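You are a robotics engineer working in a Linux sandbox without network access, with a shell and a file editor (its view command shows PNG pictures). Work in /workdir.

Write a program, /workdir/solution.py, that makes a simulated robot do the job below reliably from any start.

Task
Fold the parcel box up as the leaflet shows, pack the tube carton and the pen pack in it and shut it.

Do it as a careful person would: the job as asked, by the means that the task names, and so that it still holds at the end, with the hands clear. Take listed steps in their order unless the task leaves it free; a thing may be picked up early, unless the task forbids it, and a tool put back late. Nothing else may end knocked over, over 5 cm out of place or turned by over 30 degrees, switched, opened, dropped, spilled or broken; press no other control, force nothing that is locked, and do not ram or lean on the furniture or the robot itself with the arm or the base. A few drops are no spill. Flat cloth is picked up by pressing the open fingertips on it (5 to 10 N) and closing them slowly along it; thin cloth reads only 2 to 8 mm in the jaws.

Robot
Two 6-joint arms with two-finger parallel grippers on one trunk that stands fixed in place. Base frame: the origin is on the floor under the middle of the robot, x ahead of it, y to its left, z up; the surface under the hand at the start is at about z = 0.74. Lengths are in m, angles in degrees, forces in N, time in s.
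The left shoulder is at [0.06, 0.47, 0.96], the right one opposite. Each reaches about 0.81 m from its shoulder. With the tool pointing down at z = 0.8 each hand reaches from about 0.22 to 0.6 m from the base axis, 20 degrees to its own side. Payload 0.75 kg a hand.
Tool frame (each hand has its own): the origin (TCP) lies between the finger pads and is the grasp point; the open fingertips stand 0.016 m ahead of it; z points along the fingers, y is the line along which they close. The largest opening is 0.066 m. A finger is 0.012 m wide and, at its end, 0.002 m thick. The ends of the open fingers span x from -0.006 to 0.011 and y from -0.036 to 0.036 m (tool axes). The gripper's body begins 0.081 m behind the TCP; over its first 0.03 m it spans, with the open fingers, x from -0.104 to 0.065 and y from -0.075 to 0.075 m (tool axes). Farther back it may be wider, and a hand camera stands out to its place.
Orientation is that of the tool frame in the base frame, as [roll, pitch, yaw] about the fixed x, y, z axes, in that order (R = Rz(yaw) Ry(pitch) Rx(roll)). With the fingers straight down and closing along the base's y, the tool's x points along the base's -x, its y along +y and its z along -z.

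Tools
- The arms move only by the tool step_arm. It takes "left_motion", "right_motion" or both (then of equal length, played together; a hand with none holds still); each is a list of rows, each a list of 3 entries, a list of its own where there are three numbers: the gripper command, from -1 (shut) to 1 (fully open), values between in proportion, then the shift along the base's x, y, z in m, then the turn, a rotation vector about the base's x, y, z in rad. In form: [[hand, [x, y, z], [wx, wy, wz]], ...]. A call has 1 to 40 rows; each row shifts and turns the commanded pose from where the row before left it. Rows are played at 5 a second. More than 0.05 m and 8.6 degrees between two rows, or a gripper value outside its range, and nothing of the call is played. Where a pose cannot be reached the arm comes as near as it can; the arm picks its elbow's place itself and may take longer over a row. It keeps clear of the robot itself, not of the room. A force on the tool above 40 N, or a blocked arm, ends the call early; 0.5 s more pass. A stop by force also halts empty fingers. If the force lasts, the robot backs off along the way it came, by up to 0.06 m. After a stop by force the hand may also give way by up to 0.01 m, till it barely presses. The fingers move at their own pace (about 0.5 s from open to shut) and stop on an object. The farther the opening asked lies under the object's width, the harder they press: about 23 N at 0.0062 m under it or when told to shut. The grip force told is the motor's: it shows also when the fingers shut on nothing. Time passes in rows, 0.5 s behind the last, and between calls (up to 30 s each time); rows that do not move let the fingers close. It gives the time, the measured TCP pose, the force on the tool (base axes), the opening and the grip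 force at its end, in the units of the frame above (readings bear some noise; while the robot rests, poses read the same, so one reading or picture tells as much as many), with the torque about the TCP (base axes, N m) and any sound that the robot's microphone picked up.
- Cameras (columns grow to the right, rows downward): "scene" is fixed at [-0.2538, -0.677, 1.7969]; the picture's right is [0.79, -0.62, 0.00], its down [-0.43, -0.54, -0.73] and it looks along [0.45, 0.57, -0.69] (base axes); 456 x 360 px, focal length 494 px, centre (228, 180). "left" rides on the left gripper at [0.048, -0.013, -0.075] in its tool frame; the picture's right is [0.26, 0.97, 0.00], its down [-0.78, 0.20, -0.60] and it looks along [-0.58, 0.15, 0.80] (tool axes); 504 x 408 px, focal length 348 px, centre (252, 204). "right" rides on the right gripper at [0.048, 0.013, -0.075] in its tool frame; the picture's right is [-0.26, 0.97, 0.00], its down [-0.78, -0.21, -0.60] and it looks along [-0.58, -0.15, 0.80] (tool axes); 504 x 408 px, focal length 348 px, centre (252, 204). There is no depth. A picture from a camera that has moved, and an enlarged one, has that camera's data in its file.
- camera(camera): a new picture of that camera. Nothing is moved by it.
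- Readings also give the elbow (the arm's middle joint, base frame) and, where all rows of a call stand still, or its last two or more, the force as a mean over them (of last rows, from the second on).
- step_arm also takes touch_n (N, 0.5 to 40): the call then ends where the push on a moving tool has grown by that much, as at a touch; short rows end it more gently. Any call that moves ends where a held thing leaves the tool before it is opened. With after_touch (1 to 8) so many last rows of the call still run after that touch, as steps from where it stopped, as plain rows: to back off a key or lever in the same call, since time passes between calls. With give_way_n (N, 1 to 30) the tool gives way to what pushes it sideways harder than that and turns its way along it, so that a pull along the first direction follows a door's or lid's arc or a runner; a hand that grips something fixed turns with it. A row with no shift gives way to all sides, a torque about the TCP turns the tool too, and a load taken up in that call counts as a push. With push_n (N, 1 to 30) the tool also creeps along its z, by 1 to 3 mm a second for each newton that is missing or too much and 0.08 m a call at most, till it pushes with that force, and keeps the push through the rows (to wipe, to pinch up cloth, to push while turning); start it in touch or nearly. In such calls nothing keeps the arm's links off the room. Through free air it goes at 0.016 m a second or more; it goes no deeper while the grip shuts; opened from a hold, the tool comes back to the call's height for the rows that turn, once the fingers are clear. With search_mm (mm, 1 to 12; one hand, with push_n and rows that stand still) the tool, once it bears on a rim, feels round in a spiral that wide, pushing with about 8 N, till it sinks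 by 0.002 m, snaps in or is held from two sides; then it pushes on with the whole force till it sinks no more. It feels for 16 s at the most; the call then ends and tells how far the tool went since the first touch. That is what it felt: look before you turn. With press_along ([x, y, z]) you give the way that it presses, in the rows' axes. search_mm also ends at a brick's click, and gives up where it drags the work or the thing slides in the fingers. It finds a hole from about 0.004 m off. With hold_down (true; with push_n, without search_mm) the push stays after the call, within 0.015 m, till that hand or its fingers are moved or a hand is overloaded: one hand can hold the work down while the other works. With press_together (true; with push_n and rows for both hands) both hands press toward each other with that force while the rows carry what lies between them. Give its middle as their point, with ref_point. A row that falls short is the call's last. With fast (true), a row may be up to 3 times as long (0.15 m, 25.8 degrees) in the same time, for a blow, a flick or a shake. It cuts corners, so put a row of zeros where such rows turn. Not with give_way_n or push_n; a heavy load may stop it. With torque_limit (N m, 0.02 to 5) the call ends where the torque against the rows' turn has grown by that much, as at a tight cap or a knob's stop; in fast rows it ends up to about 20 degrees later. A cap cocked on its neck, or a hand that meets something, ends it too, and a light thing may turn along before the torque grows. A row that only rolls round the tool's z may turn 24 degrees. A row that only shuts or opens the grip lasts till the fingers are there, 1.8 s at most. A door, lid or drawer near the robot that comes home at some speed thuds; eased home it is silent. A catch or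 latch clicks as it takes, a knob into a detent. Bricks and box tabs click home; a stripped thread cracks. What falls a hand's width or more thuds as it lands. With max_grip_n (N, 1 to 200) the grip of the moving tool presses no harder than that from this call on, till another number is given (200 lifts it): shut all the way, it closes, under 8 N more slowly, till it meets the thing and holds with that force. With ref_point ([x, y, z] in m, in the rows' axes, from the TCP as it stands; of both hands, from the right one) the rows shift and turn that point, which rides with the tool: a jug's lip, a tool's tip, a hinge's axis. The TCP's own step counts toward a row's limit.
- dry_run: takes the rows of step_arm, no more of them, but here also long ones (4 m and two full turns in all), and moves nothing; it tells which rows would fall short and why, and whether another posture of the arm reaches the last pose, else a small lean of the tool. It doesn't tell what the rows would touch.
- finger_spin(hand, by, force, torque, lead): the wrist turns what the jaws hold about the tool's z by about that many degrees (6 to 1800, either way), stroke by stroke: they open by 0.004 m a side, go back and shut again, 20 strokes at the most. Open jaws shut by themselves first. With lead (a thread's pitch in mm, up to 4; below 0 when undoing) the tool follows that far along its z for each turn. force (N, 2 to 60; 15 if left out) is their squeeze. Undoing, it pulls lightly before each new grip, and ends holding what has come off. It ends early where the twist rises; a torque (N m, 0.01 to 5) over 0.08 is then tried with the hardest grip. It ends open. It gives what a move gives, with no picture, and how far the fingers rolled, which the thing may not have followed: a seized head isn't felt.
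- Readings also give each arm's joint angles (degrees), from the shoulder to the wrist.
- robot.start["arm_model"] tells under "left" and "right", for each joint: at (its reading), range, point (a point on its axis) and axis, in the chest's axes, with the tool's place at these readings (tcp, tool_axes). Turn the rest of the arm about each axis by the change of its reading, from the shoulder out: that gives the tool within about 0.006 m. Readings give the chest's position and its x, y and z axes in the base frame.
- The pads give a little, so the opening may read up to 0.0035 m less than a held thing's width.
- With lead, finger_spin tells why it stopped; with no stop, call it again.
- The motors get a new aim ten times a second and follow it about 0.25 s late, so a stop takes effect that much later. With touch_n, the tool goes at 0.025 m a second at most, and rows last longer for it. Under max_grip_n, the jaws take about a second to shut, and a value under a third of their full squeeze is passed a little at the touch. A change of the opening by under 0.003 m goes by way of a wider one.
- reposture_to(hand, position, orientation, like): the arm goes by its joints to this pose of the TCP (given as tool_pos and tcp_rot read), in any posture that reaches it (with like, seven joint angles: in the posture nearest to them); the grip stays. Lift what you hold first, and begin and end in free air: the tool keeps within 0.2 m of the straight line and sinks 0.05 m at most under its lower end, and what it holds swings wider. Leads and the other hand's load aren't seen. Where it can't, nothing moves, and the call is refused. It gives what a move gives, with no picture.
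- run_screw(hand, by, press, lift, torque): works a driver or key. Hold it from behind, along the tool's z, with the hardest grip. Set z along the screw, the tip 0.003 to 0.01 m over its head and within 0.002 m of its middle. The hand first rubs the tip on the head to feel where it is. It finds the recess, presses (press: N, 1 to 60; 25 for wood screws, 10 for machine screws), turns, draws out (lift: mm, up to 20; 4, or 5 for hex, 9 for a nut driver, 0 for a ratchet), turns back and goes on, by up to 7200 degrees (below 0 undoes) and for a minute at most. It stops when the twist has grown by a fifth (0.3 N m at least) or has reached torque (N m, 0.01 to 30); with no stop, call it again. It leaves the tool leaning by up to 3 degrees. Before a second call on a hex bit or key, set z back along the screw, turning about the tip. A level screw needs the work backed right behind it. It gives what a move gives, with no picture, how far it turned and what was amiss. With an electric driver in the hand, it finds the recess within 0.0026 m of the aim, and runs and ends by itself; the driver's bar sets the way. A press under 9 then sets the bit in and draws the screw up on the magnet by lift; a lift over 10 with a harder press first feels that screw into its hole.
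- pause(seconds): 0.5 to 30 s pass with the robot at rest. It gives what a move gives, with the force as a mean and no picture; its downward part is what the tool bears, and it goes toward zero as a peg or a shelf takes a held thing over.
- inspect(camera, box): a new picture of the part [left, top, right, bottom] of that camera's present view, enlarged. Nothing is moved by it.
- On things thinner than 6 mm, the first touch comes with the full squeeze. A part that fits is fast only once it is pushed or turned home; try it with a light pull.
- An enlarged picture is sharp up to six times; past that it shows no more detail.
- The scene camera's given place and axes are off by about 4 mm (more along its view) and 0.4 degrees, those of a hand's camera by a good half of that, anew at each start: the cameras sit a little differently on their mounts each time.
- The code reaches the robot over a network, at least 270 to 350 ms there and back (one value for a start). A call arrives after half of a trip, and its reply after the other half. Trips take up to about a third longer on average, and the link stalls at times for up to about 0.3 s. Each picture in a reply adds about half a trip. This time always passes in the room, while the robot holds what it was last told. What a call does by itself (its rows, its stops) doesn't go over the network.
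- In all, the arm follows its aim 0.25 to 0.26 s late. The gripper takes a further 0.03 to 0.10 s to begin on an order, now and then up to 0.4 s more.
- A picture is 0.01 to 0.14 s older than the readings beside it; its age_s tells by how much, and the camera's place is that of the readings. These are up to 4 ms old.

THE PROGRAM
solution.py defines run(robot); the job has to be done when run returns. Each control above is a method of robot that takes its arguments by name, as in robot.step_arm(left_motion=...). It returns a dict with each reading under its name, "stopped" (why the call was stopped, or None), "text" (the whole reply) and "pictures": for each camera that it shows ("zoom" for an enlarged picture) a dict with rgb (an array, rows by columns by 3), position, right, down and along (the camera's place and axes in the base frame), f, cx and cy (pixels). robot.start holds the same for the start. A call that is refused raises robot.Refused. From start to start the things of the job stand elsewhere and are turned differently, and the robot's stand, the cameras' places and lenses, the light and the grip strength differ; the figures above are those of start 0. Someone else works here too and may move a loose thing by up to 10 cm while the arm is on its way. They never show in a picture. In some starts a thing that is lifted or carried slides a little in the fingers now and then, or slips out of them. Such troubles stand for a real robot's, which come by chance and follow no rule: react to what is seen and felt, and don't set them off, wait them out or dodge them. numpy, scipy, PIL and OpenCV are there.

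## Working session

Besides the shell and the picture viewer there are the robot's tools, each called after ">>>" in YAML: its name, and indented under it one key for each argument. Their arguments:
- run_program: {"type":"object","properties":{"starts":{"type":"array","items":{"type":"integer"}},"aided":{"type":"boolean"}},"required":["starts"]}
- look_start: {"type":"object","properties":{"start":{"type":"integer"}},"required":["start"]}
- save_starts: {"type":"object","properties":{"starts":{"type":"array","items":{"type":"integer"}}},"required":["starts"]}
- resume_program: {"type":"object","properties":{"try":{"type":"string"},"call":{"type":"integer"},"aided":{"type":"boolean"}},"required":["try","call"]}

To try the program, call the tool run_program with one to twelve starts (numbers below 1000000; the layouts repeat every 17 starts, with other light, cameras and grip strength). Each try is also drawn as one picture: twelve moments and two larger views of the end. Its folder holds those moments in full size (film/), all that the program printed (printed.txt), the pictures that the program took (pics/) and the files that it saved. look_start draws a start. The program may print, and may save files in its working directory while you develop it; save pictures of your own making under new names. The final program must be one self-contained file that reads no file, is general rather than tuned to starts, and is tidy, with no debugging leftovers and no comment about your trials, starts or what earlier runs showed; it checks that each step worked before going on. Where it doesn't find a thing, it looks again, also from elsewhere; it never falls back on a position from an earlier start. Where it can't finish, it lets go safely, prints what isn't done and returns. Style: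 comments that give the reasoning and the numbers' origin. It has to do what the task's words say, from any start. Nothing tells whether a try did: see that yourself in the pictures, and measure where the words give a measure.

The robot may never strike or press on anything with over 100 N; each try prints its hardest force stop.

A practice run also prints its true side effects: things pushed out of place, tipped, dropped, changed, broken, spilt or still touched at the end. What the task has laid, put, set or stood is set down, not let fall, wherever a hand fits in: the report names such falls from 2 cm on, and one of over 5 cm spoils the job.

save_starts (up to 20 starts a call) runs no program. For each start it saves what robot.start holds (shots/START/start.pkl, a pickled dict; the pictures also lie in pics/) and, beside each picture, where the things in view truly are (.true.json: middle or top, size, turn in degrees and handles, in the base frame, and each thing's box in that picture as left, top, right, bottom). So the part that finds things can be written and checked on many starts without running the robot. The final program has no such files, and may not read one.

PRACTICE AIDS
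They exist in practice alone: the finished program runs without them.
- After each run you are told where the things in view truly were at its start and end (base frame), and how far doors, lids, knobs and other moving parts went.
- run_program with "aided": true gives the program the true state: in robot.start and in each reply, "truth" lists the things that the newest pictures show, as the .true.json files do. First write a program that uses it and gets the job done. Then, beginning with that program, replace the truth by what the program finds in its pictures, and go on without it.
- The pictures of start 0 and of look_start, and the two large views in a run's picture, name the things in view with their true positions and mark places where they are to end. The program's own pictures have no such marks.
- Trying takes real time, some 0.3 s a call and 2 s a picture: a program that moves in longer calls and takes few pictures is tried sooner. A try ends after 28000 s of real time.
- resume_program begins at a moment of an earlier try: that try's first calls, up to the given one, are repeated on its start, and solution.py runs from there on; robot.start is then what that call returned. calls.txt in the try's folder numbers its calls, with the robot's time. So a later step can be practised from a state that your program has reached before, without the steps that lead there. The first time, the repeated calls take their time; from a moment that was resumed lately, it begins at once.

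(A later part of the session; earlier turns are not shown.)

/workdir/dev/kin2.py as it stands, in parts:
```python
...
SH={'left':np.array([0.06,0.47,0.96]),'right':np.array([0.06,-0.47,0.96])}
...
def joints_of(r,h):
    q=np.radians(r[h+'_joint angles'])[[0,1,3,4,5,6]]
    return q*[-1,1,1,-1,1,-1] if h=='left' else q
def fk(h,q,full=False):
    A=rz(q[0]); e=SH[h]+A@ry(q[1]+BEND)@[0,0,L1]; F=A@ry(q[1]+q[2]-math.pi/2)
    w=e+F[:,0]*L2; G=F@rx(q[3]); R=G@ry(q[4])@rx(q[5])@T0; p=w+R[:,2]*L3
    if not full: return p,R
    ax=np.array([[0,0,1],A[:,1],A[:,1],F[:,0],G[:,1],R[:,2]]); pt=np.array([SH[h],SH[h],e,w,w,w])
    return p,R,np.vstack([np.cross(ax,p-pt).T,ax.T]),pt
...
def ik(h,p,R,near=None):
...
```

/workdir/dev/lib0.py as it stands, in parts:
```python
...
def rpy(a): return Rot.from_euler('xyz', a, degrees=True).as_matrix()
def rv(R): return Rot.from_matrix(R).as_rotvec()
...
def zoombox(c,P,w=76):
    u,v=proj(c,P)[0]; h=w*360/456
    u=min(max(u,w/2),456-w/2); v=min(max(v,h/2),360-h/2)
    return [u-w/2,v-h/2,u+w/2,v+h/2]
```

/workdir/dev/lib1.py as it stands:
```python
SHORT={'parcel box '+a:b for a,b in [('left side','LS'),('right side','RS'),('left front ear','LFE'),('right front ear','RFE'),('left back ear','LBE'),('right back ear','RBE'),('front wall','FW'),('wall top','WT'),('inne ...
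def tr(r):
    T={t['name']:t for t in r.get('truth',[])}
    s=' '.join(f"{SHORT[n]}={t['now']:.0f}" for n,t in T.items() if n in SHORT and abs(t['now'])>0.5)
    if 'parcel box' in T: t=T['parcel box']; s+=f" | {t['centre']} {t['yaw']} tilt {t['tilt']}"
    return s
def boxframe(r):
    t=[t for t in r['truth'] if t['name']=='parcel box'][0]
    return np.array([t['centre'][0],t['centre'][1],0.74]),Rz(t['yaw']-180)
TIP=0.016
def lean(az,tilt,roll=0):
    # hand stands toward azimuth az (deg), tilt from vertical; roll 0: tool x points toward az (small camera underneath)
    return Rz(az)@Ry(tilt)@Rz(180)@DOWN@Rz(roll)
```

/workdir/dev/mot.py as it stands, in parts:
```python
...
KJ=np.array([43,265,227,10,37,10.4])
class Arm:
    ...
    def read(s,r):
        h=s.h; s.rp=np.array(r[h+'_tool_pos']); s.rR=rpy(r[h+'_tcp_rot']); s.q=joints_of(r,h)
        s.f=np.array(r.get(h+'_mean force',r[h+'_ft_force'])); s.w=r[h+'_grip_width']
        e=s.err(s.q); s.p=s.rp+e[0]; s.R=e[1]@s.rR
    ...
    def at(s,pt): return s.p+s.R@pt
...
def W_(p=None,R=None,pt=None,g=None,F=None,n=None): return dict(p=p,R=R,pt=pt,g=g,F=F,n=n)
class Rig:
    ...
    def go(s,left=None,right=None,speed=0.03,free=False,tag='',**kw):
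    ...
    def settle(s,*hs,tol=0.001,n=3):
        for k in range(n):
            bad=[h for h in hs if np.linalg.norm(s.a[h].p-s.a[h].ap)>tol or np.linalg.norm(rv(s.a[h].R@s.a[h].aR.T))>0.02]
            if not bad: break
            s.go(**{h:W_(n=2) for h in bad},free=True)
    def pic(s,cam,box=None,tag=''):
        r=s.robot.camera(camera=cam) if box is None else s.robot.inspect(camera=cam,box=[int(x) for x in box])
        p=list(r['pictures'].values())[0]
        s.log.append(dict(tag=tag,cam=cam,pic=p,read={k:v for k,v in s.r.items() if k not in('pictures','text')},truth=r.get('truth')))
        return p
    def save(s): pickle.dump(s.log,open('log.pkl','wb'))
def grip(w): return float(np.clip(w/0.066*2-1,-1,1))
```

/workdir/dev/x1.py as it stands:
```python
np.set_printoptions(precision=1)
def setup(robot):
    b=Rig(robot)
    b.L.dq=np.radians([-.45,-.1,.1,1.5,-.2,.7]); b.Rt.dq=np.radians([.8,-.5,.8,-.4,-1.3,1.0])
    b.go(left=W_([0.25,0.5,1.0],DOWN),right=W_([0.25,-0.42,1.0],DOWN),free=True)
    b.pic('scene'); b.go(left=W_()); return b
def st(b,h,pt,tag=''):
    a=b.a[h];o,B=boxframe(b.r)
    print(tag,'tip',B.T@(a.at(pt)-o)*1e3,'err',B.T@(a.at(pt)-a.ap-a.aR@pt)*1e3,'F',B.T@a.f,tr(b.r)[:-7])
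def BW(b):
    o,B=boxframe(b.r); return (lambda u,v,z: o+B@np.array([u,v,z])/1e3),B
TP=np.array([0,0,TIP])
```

>>> run_program:
  starts: [1]
  aided: true

```text
start 1: the program ran to its end; ended at 91 s after 59 calls; force stops 0; side effects: post box is still touched; picture: runs/010_start1/film.png
truly, at the start (base frame, m): parcel box middle [0.424, 0.027, 0.741], turned 172.0 degrees; tube carton middle [0.349, 0.321, 0.749], turned -64.0 degrees; parcel box inside top [0.424, 0.025, 0.743], turned 172.0 degrees; pen pack middle [0.441, -0.358, 0.749], turned 44.0 degrees; parcel box right front ear middle [0.326, 0.148, 0.741], turned to -0.0 degrees (shut 90.0, open 0.0); parcel box inner wall middle [0.445, 0.181, 0.741], turned to 0.0 degrees (shut 90.0, open 0.0); parcel box wall top middle [0.442, 0.156, 0.741], turned to -0.0 degrees (shut 90.0, open 0.0); parcel box front wall middle [0.438, 0.13, 0.741], turned to -0.0 degrees (shut 90.0, open 0.0); parcel box right lid wing middle [0.294, -0.164, 0.741], turned to 0.0 degrees (shut 90.0, open 0.0); parcel box lid middle [0.398, -0.175, 0.741], turned to 0.0 degrees (shut 90.0, open 0.0); parcel box back wall middle [0.411, -0.077, 0.741], turned to -0.0 degrees (shut 90.0, open 0.0); parcel box left front ear middle [0.552, 0.117, 0.741], turned to -0.0 degrees (shut 90.0, open 0.0); parcel box lid flap middle [0.385, -0.269, 0.741], turned to 0.0 degrees (shut 90.0, open 0.0); parcel box left lid wing middle [0.501, -0.191, 0.741], turned to 0.0 degrees (shut 90.0, open 0.0); parcel box left side middle [0.538, 0.012, 0.741], turned to 0.0 degrees (shut 90.0, open 0.0); parcel box left back ear middle [0.524, -0.091, 0.741], turned to 0.0 degrees (shut 90.0, open 0.0)
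truly, at the end (base frame, m): parcel box middle [0.424, 0.025, 0.741], turned 173.0 degrees; tube carton middle [0.349, 0.321, 0.749], turned -64.0 degrees; pen pack middle [0.441, -0.358, 0.749], turned 44.0 degrees; parcel box inner wall middle [0.443, 0.179, 0.752], turned to -1.5 degrees (shut 90.0, open 0.0); parcel box wall top middle [0.44, 0.154, 0.748], turned to 2.7 degrees (shut 90.0, open 0.0); parcel box back wall middle [0.411, -0.078, 0.741], turned to 0.2 degrees (shut 90.0, open 0.0); parcel box front wall middle [0.437, 0.129, 0.745], turned to 7.9 degrees (shut 90.0, open 0.0); parcel box right side middle [0.311, 0.04, 0.742], turned to 0.1 degrees (shut 90.0, open 0.0); parcel box left side middle [0.537, 0.011, 0.742], turned to 0.1 degrees (shut 90.0, open 0.0); parcel box left back ear middle [0.524, -0.092, 0.742], turned to 0.2 degrees (shut 90.0, open 0.0); parcel box right front ear middle [0.324, 0.146, 0.742], turned to -0.0 degrees (shut 90.0, open 0.0); parcel box left front ear middle [0.551, 0.117, 0.742], turned to -0.0 degrees (shut 90.0, open 0.0); parcel box lid middle [0.399, -0.176, 0.742], turned to -0.2 degrees (shut 90.0, open 0.0); parcel box right lid wing middle [0.295, -0.166, 0.742], turned to 0.0 degrees (shut 90.0, open 0.0); parcel box left lid wing middle [0.502, -0.192, 0.742], turned to -0.0 degrees (shut 90.0, open 0.0); parcel box lid flap middle [0.387, -0.27, 0.742], turned to 0.0 degrees (shut 90.0, open 0.0)
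truly, parts that move: parcel box right front ear turns from 90 (shut) to 0 (open) degrees: -0 at the start, -0 to -0 on the way, -0 at the end; parcel box inner wall turns from 90 (shut) to 0 (open) degrees: 0 at the start, -1.5 to 14.6 on the way, -1.5 at the end; parcel box wall top turns from 90 (shut) to 0 (open) degrees: -0 at the start, -0 to 18.8 on the way, 2.7 at the end; parcel box front wall turns from 90 (shut) to 0 (open) degrees: -0 at the start, -0 to 36.4 on the way, 7.9 at the end; parcel box right lid wing turns from 90 (shut) to 0 (open) degrees: 0 at the start, 0 to 0 on the way, 0 at the end; parcel box lid turns from 90 (shut) to 0 (open) degrees: 0 at the start, -0.2 to 0 on the way, -0.2 at the end; parcel box back wall turns from 90 (shut) to 0 (open) degrees: -0 at the start, -0 to 0.2 on the way, 0.2 at the end; parcel box left front ear turns from 90 (shut) to 0 (open) degrees: -0 at the start, -0 to -0 on the way, -0 at the end
] F [-7.9  9.9  8.4] IW=-1 WT=3 | [0.424, 0.026, 0.741] 173.0
in tip [ -2.4 176.8   1.7] err [-2.4 12.8  1.7] F [-10.6  13.8  13. ] IW=-1 WT=3 | [0.424, 0.026, 0.741] 173.0
unload tip [ -2.3 176.6   1.6] err [-2.3 -0.2  1.6] F [0.1 9.4 4.9] IW=-1 WT=3 | [0.424, 0.026, 0.741] 173.0
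up tip [ -2.3 176.8   3.3] err [-2.3  0.1 -0.7] F [ 2.5  6.2 -3.2] WT=4 | [0.424, 0.026, 0.741] 173.0
up tip [ -2.6 176.7   7.2] err [-2.6  0.4 -0.8] F [ 1.5  6.7 -2.9] IW=1 WT=6 FW=1 | [0.424, 0.026, 0.741] 173.0
up tip [ -2.5 175.7  12.7] err [-2.5  0.2 -1.3] F [-1.8  8.7 -1.6] IW=3 WT=8 FW=2 | [0.424, 0.026, 0.741] 173.0
up tip [ -2.2 173.5  21.4] err [-2.2 -0.1 -0.6] F [-1.9 10.5 -1.1] IW=7 WT=12 FW=4 | [0.424, 0.026, 0.741] 173.0
up tip [ -2.  170.8  29. ] err [-2. -0. -1.] F [-3.5  9.9  0.6] IW=10 WT=15 FW=6 | [0.424, 0.026, 0.741] 173.0
off tip [  3.7 210.3  41.5] err [3.7 0.3 1.5] F [ 4.1 -1.8 -2. ] WT=4 | [0.424, 0.026, 0.741] 173.0
-- 30 8 8
above tip [ -0.4 189.1  12. ] err [-0.4 -0.9 -0. ] F [1.2 0.2 1.4] WT=4 | [0.424, 0.026, 0.741] 173.0
down tip [  1.5 191.3   1.2] err [1.5 1.3 1.2] F [-2.8 -0.  15.3] WT=4 | [0.424, 0.026, 0.741] 173.0
in tip [  2.2 181.6   2. ] err [ 2.2 -0.4  2. ] F [-6.8 13.3 18.5] WT=4 | [0.424, 0.026, 0.741] 173.0
in tip [  2.9 176.3   1.9] err [2.9 0.3 1.9] F [-6.5 13.4 17.6] WT=4 | [0.424, 0.026, 0.741] 173.0
in tip [  3.1 175.1   2.1] err [3.1 5.1 2.1] F [-6.3 15.7 18.3] WT=4 | [0.424, 0.026, 0.741] 173.0
in tip [  4.7 171.2   2.1] err [4.7 7.2 2.1] F [-3.3 11.  10.5] IW=1 WT=6 FW=2 | [0.424, 0.026, 0.741] 173.0
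unload tip [-10.7 140.9   3.7] err [-10.5 -31.3   3.7] F [ 1.5  2.3 -1.7] WT=13 IW=8 FW=14 | [0.424, 0.025, 0.741] 173.0
up tip [-13.2 138.7   4.9] err [-13.1 -33.5   0.9] F [ 3.4  0.9 -3.4] WT=14 IW=8 FW=16 | [0.424, 0.025, 0.741] 173.0
up tip [-15.2 137.5   7.9] err [-15.1 -34.3  -0.1] F [ 2.5  1.4 -4.3] WT=14 IW=8 FW=17 | [0.424, 0.025, 0.741] 173.0
up tip [-16.1 133.6  15.2] err [-16.  -37.3   1.2] F [ 2.2  1.1 -4.8] WT=14 IW=8 FW=22 | [0.424, 0.025, 0.741] 173.0
up tip [-16.3 128.5  23.5] err [-16.2 -40.5   1.5] F [-1.1  1.2 -3.7] IW=8 WT=14 FW=28 | [0.424, 0.025, 0.741] 173.0
up tip [-16.3 125.9  32.1] err [-16.2 -40.3   2.1] F [ 1.  -0.9 -4.8] IW=4 WT=10 FW=36 | [0.424, 0.025, 0.741] 173.0
off tip [  1.3 216.3  39.9] err [ 1.4  5.3 -0.1] F [ 2.6 -1.2 -2.3] IW=1 WT=6 FW=14 | [0.424, 0.025, 0.741] 173.0
press flat
flat tip [ -3.  166.4  36. ] err [-2.9  0.4 -4. ] F [ 0.  -0.4 -2.5] IW=-2 WT=3 FW=8 | [0.424, 0.025, 0.741] 173.0
```

```bash
cd /workdir; head -n -20 runs/010*/printed.txt
```

```text
above tip [  1.7 -39.5  20.8] err [1.7 0.5 0.8] F [-0.4 -0.3 -1.5]  | [0.424, 0.027, 0.741] 172.0
hold tip [ -1.  -40.9   9.4] err [-0.1  0.2  4.4] F [ 2.9  4.3 20.5]  | [0.425, 0.028, 0.741] 172.0
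-- 55 8 8
above tip [  0.3 189.7  11.7] err [ 0.3 -0.3 -0.3] F [ 1.2 -0.1  0.4]  | [0.425, 0.028, 0.741] 172.0
down tip [ -0.3 190.1   0.8] err [-0.3  0.1  0.8] F [-1.2 -2.  20.9]  | [0.425, 0.028, 0.741] 172.0
in tip [  0.4 187.8   1.8] err [0.4 5.8 1.8] F [-7.8 15.5 24. ]  | [0.425, 0.028, 0.741] 172.0
in tip [  1.5 187.    1.7] err [ 1.6 10.   1.7] F [-7.8 17.8 24.6]  | [0.425, 0.027, 0.741] 172.0
in tip [  2.7 185.    1.7] err [ 2.8 14.   1.7] F [-10.3  19.5  26.5]  | [0.425, 0.027, 0.741] 172.0
in tip [  4.6 180.6   1.7] err [ 4.8 15.7  1.7] F [-9.2 18.9 25.9]  | [0.425, 0.027, 0.741] 172.0
unload tip [  7.  175.8   5.4] err [ 3.  -4.9  5.4] F [ 3.8 13.4 -1.7] FW=1 | [0.424, 0.027, 0.741] 173.0
up tip [  6.8 175.8   5.8] err [ 2.8 -4.8  1.8] F [ 4.9 13.3 -3.2] WT=1 FW=1 | [0.424, 0.027, 0.741] 173.0
up tip [  6.3 176.4   9.3] err [ 2.4 -4.9  1.3] F [ 2.4 14.5 -0.9] IW=2 WT=3 FW=1 | [0.424, 0.026, 0.741] 173.0
up tip [  6.6 174.9  17.3] err [ 2.7 -5.5  3.3] F [ 2.  11.3 -0.3] IW=6 WT=6 FW=3 | [0.424, 0.026, 0.741] 173.0
up tip [  6.5 172.1  25.9] err [ 2.7 -6.4  3.9] F [ 1.1 12.  -0.4] IW=11 WT=11 FW=4 | [0.424, 0.026, 0.741] 173.0
up tip [  6.3 166.7  35.6] err [ 2.5 -9.   5.6] F [2.  9.8 2.2] IW=15 WT=19 FW=5 | [0.424, 0.026, 0.741] 173.0
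off tip [  3.7 213.1  37.6] err [-0.7  1.1 -2.4] F [ 2.9  0.2 -2.3] IW=-1 WT=3 | [0.424, 0.026, 0.741] 173.0
-- 10 3 4
above tip [  1.  189.8  11.5] err [ 1.  -0.2 -0.5] F [ 3.9 -1.6 -1.4] IW=-1 WT=3 | [0.424, 0.026, 0.741] 173.0
down tip [ -1.5 191.1   1.5] err [-1.5  1.1  1.5] F [-1.2  1.5  8.8] IW=-1 WT=3 | [0.424, 0.026, 0.741] 173.0
in tip [ -2.6 177.5   1.4] err [-2.6 -4.5  1.4] F [-3.5  5.5  3.5] IW=-1 WT=3 | [0.424, 0.026, 0.741] 173.0
in tip [ -2.6 177.3   1.4] err [-2.6  1.3  1.4] F [-6.6  7.8  8.1] IW=-1 WT=3 | [0.424, 0.026, 0.741] 173.0
in tip [ -2.7 177.1   1.7] err [-2.7  7.1  1.7] F [-7.9  9.9  8.4] IW=-1 WT=3 | [0.424, 0.026, 0.741] 173.0
in tip [ -2.4 176.8   1.7] err [-2.4 12.8  1.7] F [-10.6  13.8  13. ] IW=-1 WT=3 | [0.424, 0.026, 0.741] 173.0
unload tip [ -2.3 176.6   1.6] err [-2.3 -0.2  1.6] F [0.1 9.4 4.9] IW=-1 WT=3 | [0.424, 0.026, 0.741] 173.0
up tip [ -2.3 176.8   3.3] err [-2.3  0.1 -0.7] F [ 2.5  6.2 -3.2] WT=4 | [0.424, 0.026, 0.741] 173.0
up tip [ -2.6 176.7   7.2] err [-2.6  0.4 -0.8] F [ 1.5  6.7 -2.9] IW=1 WT=6 FW=1 | [0.424, 0.026, 0.741] 173.0
```

```bash
cd /workdir; cat > dev/t.py <<'EOF'
for f in('lib0','kin2','lib1'): exec(open(f'dev/{f}.py').read())
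np.set_printoptions(precision=2)
L=[e for e in pickle.load(open('runs/010_start1/log.pkl','rb')) if 'cp' in e]
for h in SH:
  T=[];D=[];E=[];Wr=[];Js=[]
  for e in L[2:]:
    r=e['read'];q=joints_of(r,h);pm=np.array(r[h+'_tool_pos']);Rm=rpy(r[h+'_tcp_rot']);J=fk(h,q,True)[2]
    w=np.r_[r[h+'_ft_force'],r[h+'_ft_torque']];T.append(J.T@w)
    dx=np.r_[pm-e['cp'][h],rv(Rm@e['cR'][h].T)];qc=ik(h,e['cp'][h],e['cR'][h],q);D.append(ik(h,pm,Rm,q)-qc);E.append(dx);Wr.append(w);Js.append(J)
  T=np.array(T);D=np.array(D)
  for j in range(6):
    A=np.c_[T[:,j],np.ones(len(T))];k=np.linalg.lstsq(A,D[:,j],rcond=None)[0];print(h,j,'K',(1/k[0]).round(1),'off',np.degrees(k[1]).round(2),'res',np.degrees(A@k-D[:,j]).std().round(2),'range',np.degrees(D[:,j]).std().round(2))
EOF
python3 dev/t.py
```

```text
left 0 K 73.4 off 0.24 res 0.48 range 1.89
left 1 K 189.5 off 0.07 res 0.61 range 1.2
left 2 K 207.5 off 1.19 res 0.38 range 0.51
left 3 K 59.7 off -0.82 res 0.34 range 0.69
left 4 K 172.3 off -0.34 res 0.44 range 0.6
left 5 K 19.0 off 0.34 res 0.35 range 0.42
right 0 K 1095.0 off -0.73 res 0.05 range 0.05
right 1 K 233.2 off 0.38 res 0.29 range 1.05
right 2 K 308.4 off 1.04 res 0.11 range 0.43
right 3 K 72.6 off 2.96 res 0.12 range 0.14
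right 4 K 112.1 off 0.21 res 0.13 range 0.38
right 5 K -181.3 off -3.04 res 0.15 range 0.15
```

```bash
cd /workdir; sed -i 's/^KJ=.*/KJ=np.array([73,200,220,60,120,20.])/' dev/mot.py
cat > dev/e8.py <<'EOF'
def run(robot):
  b=setup(robot)
  try:
    W,B=BW(b)
    R=B@lean(90,30,-90); w=0.04; pt=np.array([0,(w/2+0.001)*np.sign(-R[2,1]),TIP])
    b.go(right=W_(W(0,-50,20),lean(-120,35),TP,-1),left=[W_(W(0,190,40),R,pt,grip(w)),W_(W(0,190,12),pt=pt)],free=True); b.settle('right','left')
    b.go(right=[W_(W(0,-50,7),pt=TP),W_(F=[0,0,-18])],left=[W_(W(0,188,1),pt=pt),W_(F=[0,0,-3])],speed=0.004);st(b,'right',TP,'hold')
    b.go(left=[W_(F=B@[0,-3,-3]),W_(W(0,176,1),pt=pt),W_(F=B@[0,-7,-2])],speed=0.004);st(b,'left',pt,'in')
    b.go(left=[W_(F=B@[0,-7,0]),W_(W(0,175,12),pt=pt)],speed=0.003);st(b,'left',pt,'up')
    b.go(left=[W_(W(0,165,36),pt=pt)],speed=0.003);st(b,'left',pt,'up')
    b.go(left=[W_(F=[0,0,0]),W_(W(0,160,8),pt=pt)],speed=0.01);st(b,'left',pt,'under')
    b.go(left=[W_(W(0,140,8),pt=pt)],speed=0.005);st(b,'left',pt,'under')
    b.pic('scene',zoombox(robot.start['pictures']['scene'],W(0,100,30),130));b.pic('scene')
    R=B@lean(90,45,-90)
    b.go(left=W_(W(0,135,10),R,pt,-1,n=6));b.go(left=W_(W(0,130,10),pt=TP));st(b,'left',TP,'closed')
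    def arc(a): a=math.radians(a); return W(0,81.3+32*math.cos(a)+3.5*math.sin(a),1.3+32*math.sin(a)-3.5*math.cos(a))
    cur=20
    for top in(60,90,110,130,150,170,178):
        b.go(left=[W_(arc(a),pt=TP) for a in list(range(cur,top,10))+[top]],speed=0.006);st(b,'left',TP,f'push {top}')
        b.r=robot.pause(seconds=2);print('   ',tr(b.r))
        cur=max(20,top-80)
        b.go(left=[W_(arc(a),pt=TP) for a in range(top,cur-1,-10)]+[W_(W(0,140,10),pt=TP)],speed=0.006);st(b,'left',TP,'off')
        b.r=robot.pause(seconds=10);print('   ',tr(b.r))
    b.r=robot.pause(seconds=30);print('   ',tr(b.r))
  finally: b.save()
EOF
cat dev/lib0.py dev/kin2.py dev/lib1.py dev/mot.py dev/x1.py dev/e8.py > solution.py
```

```text
(no output)
```

>>> run_program:
  starts: [1]
  aided: true

```text
start 1: the program ran to its end; ended at 213 s after 46 calls; force stops 0; side effects: post box is still touched; picture: runs/011_start1/film.png
truly, at the start (base frame, m): parcel box middle [0.424, 0.027, 0.741], turned 172.0 degrees; tube carton middle [0.349, 0.321, 0.749], turned -64.0 degrees; parcel box inside top [0.424, 0.025, 0.743], turned 172.0 degrees; pen pack middle [0.441, -0.358, 0.749], turned 44.0 degrees; parcel box right front ear middle [0.326, 0.148, 0.741], turned to -0.0 degrees (shut 90.0, open 0.0); parcel box inner wall middle [0.445, 0.181, 0.741], turned to 0.0 degrees (shut 90.0, open 0.0); parcel box wall top middle [0.442, 0.156, 0.741], turned to -0.0 degrees (shut 90.0, open 0.0); parcel box front wall middle [0.438, 0.13, 0.741], turned to -0.0 degrees (shut 90.0, open 0.0); parcel box right lid wing middle [0.294, -0.164, 0.741], turned to 0.0 degrees (shut 90.0, open 0.0); parcel box lid middle [0.398, -0.175, 0.741], turned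 to 0.0 degrees (shut 90.0, open 0.0); parcel box back wall middle [0.411, -0.077, 0.741], turned to -0.0 degrees (shut 90.0, open 0.0); parcel box left front ear middle [0.552, 0.117, 0.741], turned to -0.0 degrees (shut 90.0, open 0.0); parcel box lid flap middle [0.385, -0.269, 0.741], turned to 0.0 degrees (shut 90.0, open 0.0); parcel box left lid wing middle [0.501, -0.191, 0.741], turned to 0.0 degrees (shut 90.0, open 0.0); parcel box left side middle [0.538, 0.012, 0.741], turned to 0.0 degrees (shut 90.0, open 0.0); parcel box left back ear middle [0.524, -0.091, 0.741], turned to 0.0 degrees (shut 90.0, open 0.0)
truly, at the end (base frame, m): parcel box middle [0.426, 0.029, 0.741], turned 173.0 degrees; tube carton middle [0.349, 0.321, 0.749], turned -64.0 degrees; parcel box inside top [0.426, 0.027, 0.743], turned 173.0 degrees; pen pack middle [0.441, -0.358, 0.749], turned 44.0 degrees; parcel box inner wall middle [0.446, 0.183, 0.742], turned to -0.0 degrees (shut 90.0, open 0.0); parcel box wall top middle [0.443, 0.158, 0.742], turned to 0.0 degrees (shut 90.0, open 0.0); parcel box front wall middle [0.439, 0.132, 0.741], turned to -0.0 degrees (shut 90.0, open 0.0); parcel box back wall middle [0.412, -0.075, 0.741], turned to 0.2 degrees (shut 90.0, open 0.0); parcel box right front ear middle [0.327, 0.149, 0.742], turned to -0.0 degrees (shut 90.0, open 0.0); parcel box left back ear middle [0.525, -0.089, 0.742], turned to 0.3 degrees (shut 90.0, open 0.0); parcel box right side middle [0.313, 0.043, 0.742], turned to 0.2 degrees (shut 90.0, open 0.0); parcel box left front ear middle [0.553, 0.12, 0.742], turned to -0.0 degrees (shut 90.0, open 0.0); parcel box left side middle [0.539, 0.014, 0.742], turned to 0.2 degrees (shut 90.0, open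 0.0); parcel box lid middle [0.399, -0.173, 0.742], turned to -0.1 degrees (shut 90.0, open 0.0); parcel box right lid wing middle [0.296, -0.162, 0.742], turned to -0.0 degrees (shut 90.0, open 0.0); parcel box left lid wing middle [0.502, -0.189, 0.742], turned to -0.0 degrees (shut 90.0, open 0.0)
truly, parts that move: parcel box right front ear turns from 90 (shut) to 0 (open) degrees: -0 at the start, -0 to -0 on the way, -0 at the end; parcel box inner wall turns from 90 (shut) to 0 (open) degrees: 0 at the start, 0 to 0 on the way, -0 at the end; parcel box wall top turns from 90 (shut) to 0 (open) degrees: -0 at the start, -0 to -0 on the way, 0 at the end; parcel box front wall turns from 90 (shut) to 0 (open) degrees: -0 at the start, -0 to -0 on the way, -0 at the end; parcel box right lid wing turns from 90 (shut) to 0 (open) degrees: 0 at the start, 0 to 0 on the way, -0 at the end; parcel box lid turns from 90 (shut) to 0 (open) degrees: 0 at the start, -0.1 to 0 on the way, -0.1 at the end; parcel box back wall turns from 90 (shut) to 0 (open) degrees: -0 at the start, -0 to 0.2 on the way, 0.2 at the end; parcel box left front ear turns from 90 (shut) to 0 (open) degrees: -0 at the start, -0 to -0 on the way, -0 at the end
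[-10.1 -22.2   3.2] F [ 0.9 -0.9 -1.5]  | [0.425, 0.027, 0.741] 172.0
up tip [ -9.2 147.   38.1] err [ -8.3 -17.9   2.1] F [-0.9 -0.2 -1.3]  | [0.425, 0.027, 0.741] 172.0
under tip [ -1.3 159.7  10.3] err [-0.3 -0.1  2.3] F [-2.4  0.7  1.1]  | [0.425, 0.027, 0.741] 172.0
under tip [ -1.6 141.8   9.2] err [-0.6  1.9  1.2] F [-3.1  1.8  1. ]  | [0.425, 0.027, 0.741] 172.0
closed tip [ -1.7 129.1  12.8] err [-0.7 -0.8  2.8] F [ 1.4 -0.4  0.3]  | [0.425, 0.027, 0.741] 172.0
push 60 tip [ -2.1 100.9  27.6] err [-1.1  0.7  0.3] F [-1.  -0.  -2.1]  | [0.425, 0.027, 0.741] 172.0
     | [0.425, 0.027, 0.741] 172.0 tilt 0
off tip [ -2.7 139.8  10.8] err [-1.7 -0.1  0.8] F [ 3.  -0.3 -2.3]  | [0.425, 0.027, 0.741] 172.0
     | [0.425, 0.027, 0.741] 172.0 tilt 0
push 90 tip [-1.7 85.4 31.9] err [-0.7  0.7 -1.4] F [-0.5  0.8 -0.2]  | [0.425, 0.027, 0.741] 172.0
     | [0.425, 0.027, 0.741] 172.0 tilt 0
off tip [ -3.2 138.4  11.2] err [-2.3 -0.5  1.2] F [ 3.7 -1.  -2.9]  | [0.425, 0.028, 0.741] 172.0
     | [0.425, 0.028, 0.741] 172.0 tilt 0
push 110 tip [-1.7 72.  34.4] err [-0.8 -0.5  1.8] F [-2.7  0.5  0.4]  | [0.425, 0.028, 0.741] 172.0
     | [0.425, 0.028, 0.741] 172.0 tilt 0
off tip [ -3.8 137.9  11.6] err [-3.  -0.9  1.6] F [ 2.4 -0.1 -2. ]  | [0.425, 0.028, 0.741] 172.0
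     | [0.425, 0.028, 0.741] 172.0 tilt 0
push 130 tip [-1.6 62.1 29.3] err [-0.8 -0.2  1.2] F [-1.5  0.8  1. ]  | [0.425, 0.028, 0.741] 172.0
     | [0.425, 0.028, 0.741] 172.0 tilt 0
off tip [ -1.4 137.9  14.2] err [-0.5 -0.9  4.2] F [ 0.8 -0.2  0.9]  | [0.425, 0.028, 0.741] 172.0
     | [0.425, 0.028, 0.741] 172.0 tilt 0
push 150 tip [-2.9 54.5 21.8] err [-1.1  0.4  1.5] F [-3.7  1.2  1.2]  | [0.426, 0.028, 0.741] 172.0
     | [0.426, 0.028, 0.741] 172.0 tilt 0
off tip [ -2.5 137.5  13. ] err [-0.7 -1.2  3. ] F [ 0.2 -0.9  0.8]  | [0.426, 0.028, 0.741] 172.0
     | [0.426, 0.028, 0.741] 172.0 tilt 0
push 170 tip [-1.  50.2 11.5] err [-0.   1.   1.2] F [-1.4  1.8  0.5]  | [0.426, 0.028, 0.741] 173.0
     | [0.426, 0.028, 0.741] 173.0 tilt 0
off tip [ -0.4 138.   12.4] err [-1.  -0.8  2.4] F [ 0.3 -0.2  0.3]  | [0.426, 0.028, 0.741] 173.0
     | [0.426, 0.028, 0.741] 173.0 tilt 0
push 178 tip [-0.7 48.3  6.6] err [0.3 0.1 0.7] F [-2.2  1.4  1.6]  | [0.426, 0.028, 0.741] 173.0
     | [0.426, 0.028, 0.741] 173.0 tilt 0
off tip [ -0.9 137.7  12.6] err [-1.4 -1.1  2.6] F [0.5 0.2 0.3]  | [0.426, 0.028, 0.741] 173.0
     | [0.426, 0.028, 0.741] 173.0 tilt 0
     | [0.426, 0.029, 0.741] 173.0 tilt 0
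```

```bash
cd /workdir; head -n -20 runs/011*/printed.txt
```

```text
hold tip [ -1.9 -47.    9.8] err [-0.9  3.1  2.8] F [-2.6 -4.4 25.1]  | [0.425, 0.027, 0.741] 172.0
in tip [ -0.1 176.2   2.1] err [0.9 0.3 1.1] F [-1.7  9.3  4. ]  | [0.425, 0.027, 0.741] 172.0
up tip [-11.1 152.6  15.2] err [-10.1 -22.2   3.2] F [ 0.9 -0.9 -1.5]  | [0.425, 0.027, 0.741] 172.0
up tip [ -9.2 147.   38.1] err [ -8.3 -17.9   2.1] F [-0.9 -0.2 -1.3]  | [0.425, 0.027, 0.741] 172.0
under tip [ -1.3 159.7  10.3] err [-0.3 -0.1  2.3] F [-2.4  0.7  1.1]  | [0.425, 0.027, 0.741] 172.0
under tip [ -1.6 141.8   9.2] err [-0.6  1.9  1.2] F [-3.1  1.8  1. ]  | [0.425, 0.027, 0.741] 172.0
closed tip [ -1.7 129.1  12.8] err [-0.7 -0.8  2.8] F [ 1.4 -0.4  0.3]  | [0.425, 0.027, 0.741] 172.0
push 60 tip [ -2.1 100.9  27.6] err [-1.1  0.7  0.3] F [-1.  -0.  -2.1]  | [0.425, 0.027, 0.741] 172.0
     | [0.425, 0.027, 0.741] 172.0 tilt 0
off tip [ -2.7 139.8  10.8] err [-1.7 -0.1  0.8] F [ 3.  -0.3 -2.3]  | [0.425, 0.027, 0.741] 172.0
     | [0.425, 0.027, 0.741] 172.0 tilt 0
push 90 tip [-1.7 85.4 31.9] err [-0.7  0.7 -1.4] F [-0.5  0.8 -0.2]  | [0.425, 0.027, 0.741] 172.0
     | [0.425, 0.027, 0.741] 172.0 tilt 0
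off tip [ -3.2 138.4  11.2] err [-2.3 -0.5  1.2] F [ 3.7 -1.  -2.9]  | [0.425, 0.028, 0.741] 172.0
     | [0.425, 0.028, 0.741] 172.0 tilt 0
push 110 tip [-1.7 72.  34.4] err [-0.8 -0.5  1.8] F [-2.7  0.5  0.4]  | [0.425, 0.028, 0.741] 172.0
```

```bash
cd /workdir
cat > dev/e9.py <<'EOF'
def run(robot):
  b=setup(robot)
  try:
    W,B=BW(b)
    b.go(right=W_(W(0,-50,20),lean(-120,35),TP,-1),left=W_(W(0,190,40),B@lean(90,8,-90),TP),free=True); b.settle('right')
    b.go(right=[W_(W(0,-50,7),pt=TP),W_(F=[0,0,-18])],speed=0.004)
    for tilt,Fz,Fin,w in((8,3,5,.04),(8,6,10,.04),(8,3,2.5,.04),(15,3,5,.04),(15,6,9,.04),(22,5,4,.04),(3,4,5,.06),(55,4,5,.04),(45,4,4,.04)):
        W,B=BW(b); R=B@lean(90,tilt,-90); pt=np.array([0,(w/2+0.001)*np.sign(-R[2,1]),TIP])
        b.go(left=[W_(W(0,188,30),R,pt,grip(w)),W_(W(0,188,10),pt=pt)],free=True); b.settle('left')
        s0=tr(b.r).split('|')[0]
        b.go(left=[W_(W(0,186,1),pt=pt),W_(F=[0,0,-Fz]),W_(F=B@[0,-Fz*.8,-Fz]),W_(W(0,177,1),pt=pt),W_(F=B@[0,-Fin-Fz*.5,-Fz],n=2)],speed=0.003)
        a=B.T@(b.L.at(pt)-W(0,0,0))*1e3;f=B.T@b.L.f
        b.go(left=[W_(F=B@[0,-Fin,0],n=2),W_(W(0,176,12),pt=pt)],speed=0.002)
        print((tilt,Fz,Fin),s0,'at edge',a,f,end=' ');st(b,'left',pt,'-> up')
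        b.go(left=[W_(F=[0,0,0]),W_(W(0,195,14),pt=pt),W_(W(0,195,40),pt=pt),W_(W(0,165,40),B@lean(90,15,-90),pt),W_(W(0,165,3),pt=pt),W_(F=[0,0,-6]),W_(F=[0,0,0]),W_(W(0,165,30),pt=pt)],speed=0.012)
  finally: b.save()
EOF
cat dev/lib0.py dev/kin2.py dev/lib1.py dev/mot.py dev/x1.py dev/e9.py > solution.py
```

```text
(no output)
```

>>> run_program:
  starts: [1]
  aided: true

```text
start 1: the program ran to its end; ended at 159 s after 67 calls; force stops 0; side effects: post box is still touched; picture: runs/012_start1/film.png
truly, at the start (base frame, m): parcel box middle [0.424, 0.027, 0.741], turned 172.0 degrees; tube carton middle [0.349, 0.321, 0.749], turned -64.0 degrees; parcel box inside top [0.424, 0.025, 0.743], turned 172.0 degrees; pen pack middle [0.441, -0.358, 0.749], turned 44.0 degrees; parcel box right front ear middle [0.326, 0.148, 0.741], turned to -0.0 degrees (shut 90.0, open 0.0); parcel box inner wall middle [0.445, 0.181, 0.741], turned to 0.0 degrees (shut 90.0, open 0.0); parcel box wall top middle [0.442, 0.156, 0.741], turned to -0.0 degrees (shut 90.0, open 0.0); parcel box front wall middle [0.438, 0.13, 0.741], turned to -0.0 degrees (shut 90.0, open 0.0); parcel box right lid wing middle [0.294, -0.164, 0.741], turned to 0.0 degrees (shut 90.0, open 0.0); parcel box lid middle [0.398, -0.175, 0.741], turned to 0.0 degrees (shut 90.0, open 0.0); parcel box back wall middle [0.411, -0.077, 0.741], turned to -0.0 degrees (shut 90.0, open 0.0); parcel box left front ear middle [0.552, 0.117, 0.741], turned to -0.0 degrees (shut 90.0, open 0.0); parcel box lid flap middle [0.385, -0.269, 0.741], turned to 0.0 degrees (shut 90.0, open 0.0); parcel box left lid wing middle [0.501, -0.191, 0.741], turned to 0.0 degrees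 (shut 90.0, open 0.0); parcel box left side middle [0.538, 0.012, 0.741], turned to 0.0 degrees (shut 90.0, open 0.0); parcel box left back ear middle [0.524, -0.091, 0.741], turned to 0.0 degrees (shut 90.0, open 0.0)
truly, at the end (base frame, m): parcel box middle [0.426, 0.028, 0.741], turned 172.0 degrees; tube carton middle [0.349, 0.321, 0.749], turned -64.0 degrees; parcel box inside top [0.426, 0.026, 0.743], turned 172.0 degrees; pen pack middle [0.441, -0.358, 0.749], turned 44.0 degrees; parcel box inner wall middle [0.447, 0.182, 0.742], turned to 0.1 degrees (shut 90.0, open 0.0); parcel box wall top middle [0.444, 0.157, 0.742], turned to -0.1 degrees (shut 90.0, open 0.0); parcel box back wall middle [0.412, -0.075, 0.741], turned to 0.2 degrees (shut 90.0, open 0.0); parcel box front wall middle [0.44, 0.131, 0.742], turned to -0.0 degrees (shut 90.0, open 0.0); parcel box left back ear middle [0.525, -0.09, 0.742], turned to 0.2 degrees (shut 90.0, open 0.0); parcel box left side middle [0.539, 0.013, 0.742], turned to 0.2 degrees (shut 90.0, open 0.0); parcel box right front ear middle [0.328, 0.149, 0.742], turned to -0.0 degrees (shut 90.0, open 0.0); parcel box right side middle [0.313, 0.043, 0.742], turned to 0.2 degrees (shut 90.0, open 0.0); parcel box left front ear middle [0.554, 0.118, 0.742], turned to -0.0 degrees (shut 90.0, open 0.0); parcel box lid middle [0.399, -0.173, 0.742], turned to -0.2 degrees (shut 90.0, open 0.0); parcel box left lid wing middle [0.502, -0.19, 0.742], turned to -0.0 degrees (shut 90.0, open 0.0); parcel box right lid wing middle [0.295, -0.162, 0.742], turned to -0.0 degrees (shut 90.0, open 0.0)
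truly, parts that move: parcel box right front ear turns from 90 (shut) to 0 (open) degrees: -0 at the start, -0 to -0 on the way, -0 at the end; parcel box inner wall turns from 90 (shut) to 0 (open) degrees: 0 at the start, 0 to 2.1 on the way, 0.1 at the end; parcel box wall top turns from 90 (shut) to 0 (open) degrees: -0 at the start, -0.1 to 2.6 on the way, -0.1 at the end; parcel box front wall turns from 90 (shut) to 0 (open) degrees: -0 at the start, -0 to 4.3 on the way, -0 at the end; parcel box right lid wing turns from 90 (shut) to 0 (open) degrees: 0 at the start, 0 to 0 on the way, -0 at the end; parcel box lid turns from 90 (shut) to 0 (open) degrees: 0 at the start, -0.2 to 0 on the way, -0.2 at the end; parcel box back wall turns from 90 (shut) to 0 (open) degrees: -0 at the start, -0 to 0.2 on the way, 0.2 at the end; parcel box left front ear turns from 90 (shut) to 0 (open) degrees: -0 at the start, -0 to -0 on the way, -0 at the end
(8, 3, 5)   at edge [ -0.8 177.3   1.3] [-2.7  7.   5. ] -> up tip [  0.  177.   10.3] err [ 0.   1.  -1.7] F [-0.3  5.9 -2.7] IW=2 WT=2 FW=4 | [0.425, 0.027, 0.741] 172.0
(8, 6, 10)   at edge [  1.5 177.1   1.6] [-5.3 14.  11.2] -> up tip [  1.6 176.6  10.2] err [ 1.6  0.6 -1.8] F [ 0.1 10.3 -2.4] IW=2 WT=2 FW=3 | [0.425, 0.027, 0.741] 172.0
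(8, 3, 2.5)   at edge [ -0.8 178.    1.3] [-4.5  6.8  6.4] -> up tip [ -0.8 177.8   8.6] err [-0.8  1.8 -3.4] F [-1.   3.2 -2.3] IW=1 WT=1 FW=3 | [0.425, 0.027, 0.741] 172.0
(15, 3, 5)   at edge [  1.4 177.6   1.7] [-1.2  7.8  3.9] -> up tip [  0.4 177.4  11. ] err [ 1.4  1.5 -1. ] F [-1.1  5.9 -2.7] IW=2 WT=2 FW=4 | [0.426, 0.027, 0.741] 172.0
(15, 6, 9)   at edge [  0.2 176.2   1.9] [-4.9 13.4 10.1] -> up tip [  1.4 176.9  10.3] err [ 1.6 -0.1 -1.7] F [-1.4  9.4 -3. ] IW=2 WT=2 FW=3 | [0.426, 0.027, 0.741] 172.0
(22, 5, 4)   at edge [  2.6 179.2   1.6] [-4.8  8.8 11.9] -> up tip [ -2.9 163.   13.4] err [ -3.  -12.    1.4] F [ 0.4 -0.6 -1.9]  | [0.426, 0.028, 0.741] 172.0
(3, 4, 5)   at edge [  1.  177.9   1.5] [-3.1  7.7 10. ] -> up tip [  1.1 177.1   9.2] err [ 1.1  1.1 -2.8] F [-0.9  5.2 -2.1] IW=1 WT=1 FW=4 | [0.426, 0.028, 0.741] 172.0
(55, 4, 5)   at edge [  1.7 178.5   2.2] [-1.9  7.9  7.7] -> up tip [  1.1 175.9  13.3] err [ 1.1 -0.1  1.3] F [ 5.   4.  -2.6] IW=2 WT=3 FW=4 | [0.426, 0.028, 0.741] 172.0
(45, 4, 4)   at edge [  2.1 184.    1.8] [-7.2 11.8 18.1] -> up tip [ -1.5 176.6  10.5] err [-1.5  0.6 -1.5] F [ 4.6  2.5 -3. ] IW=1 WT=2 FW=3 | [0.426, 0.028, 0.741] 172.0
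```

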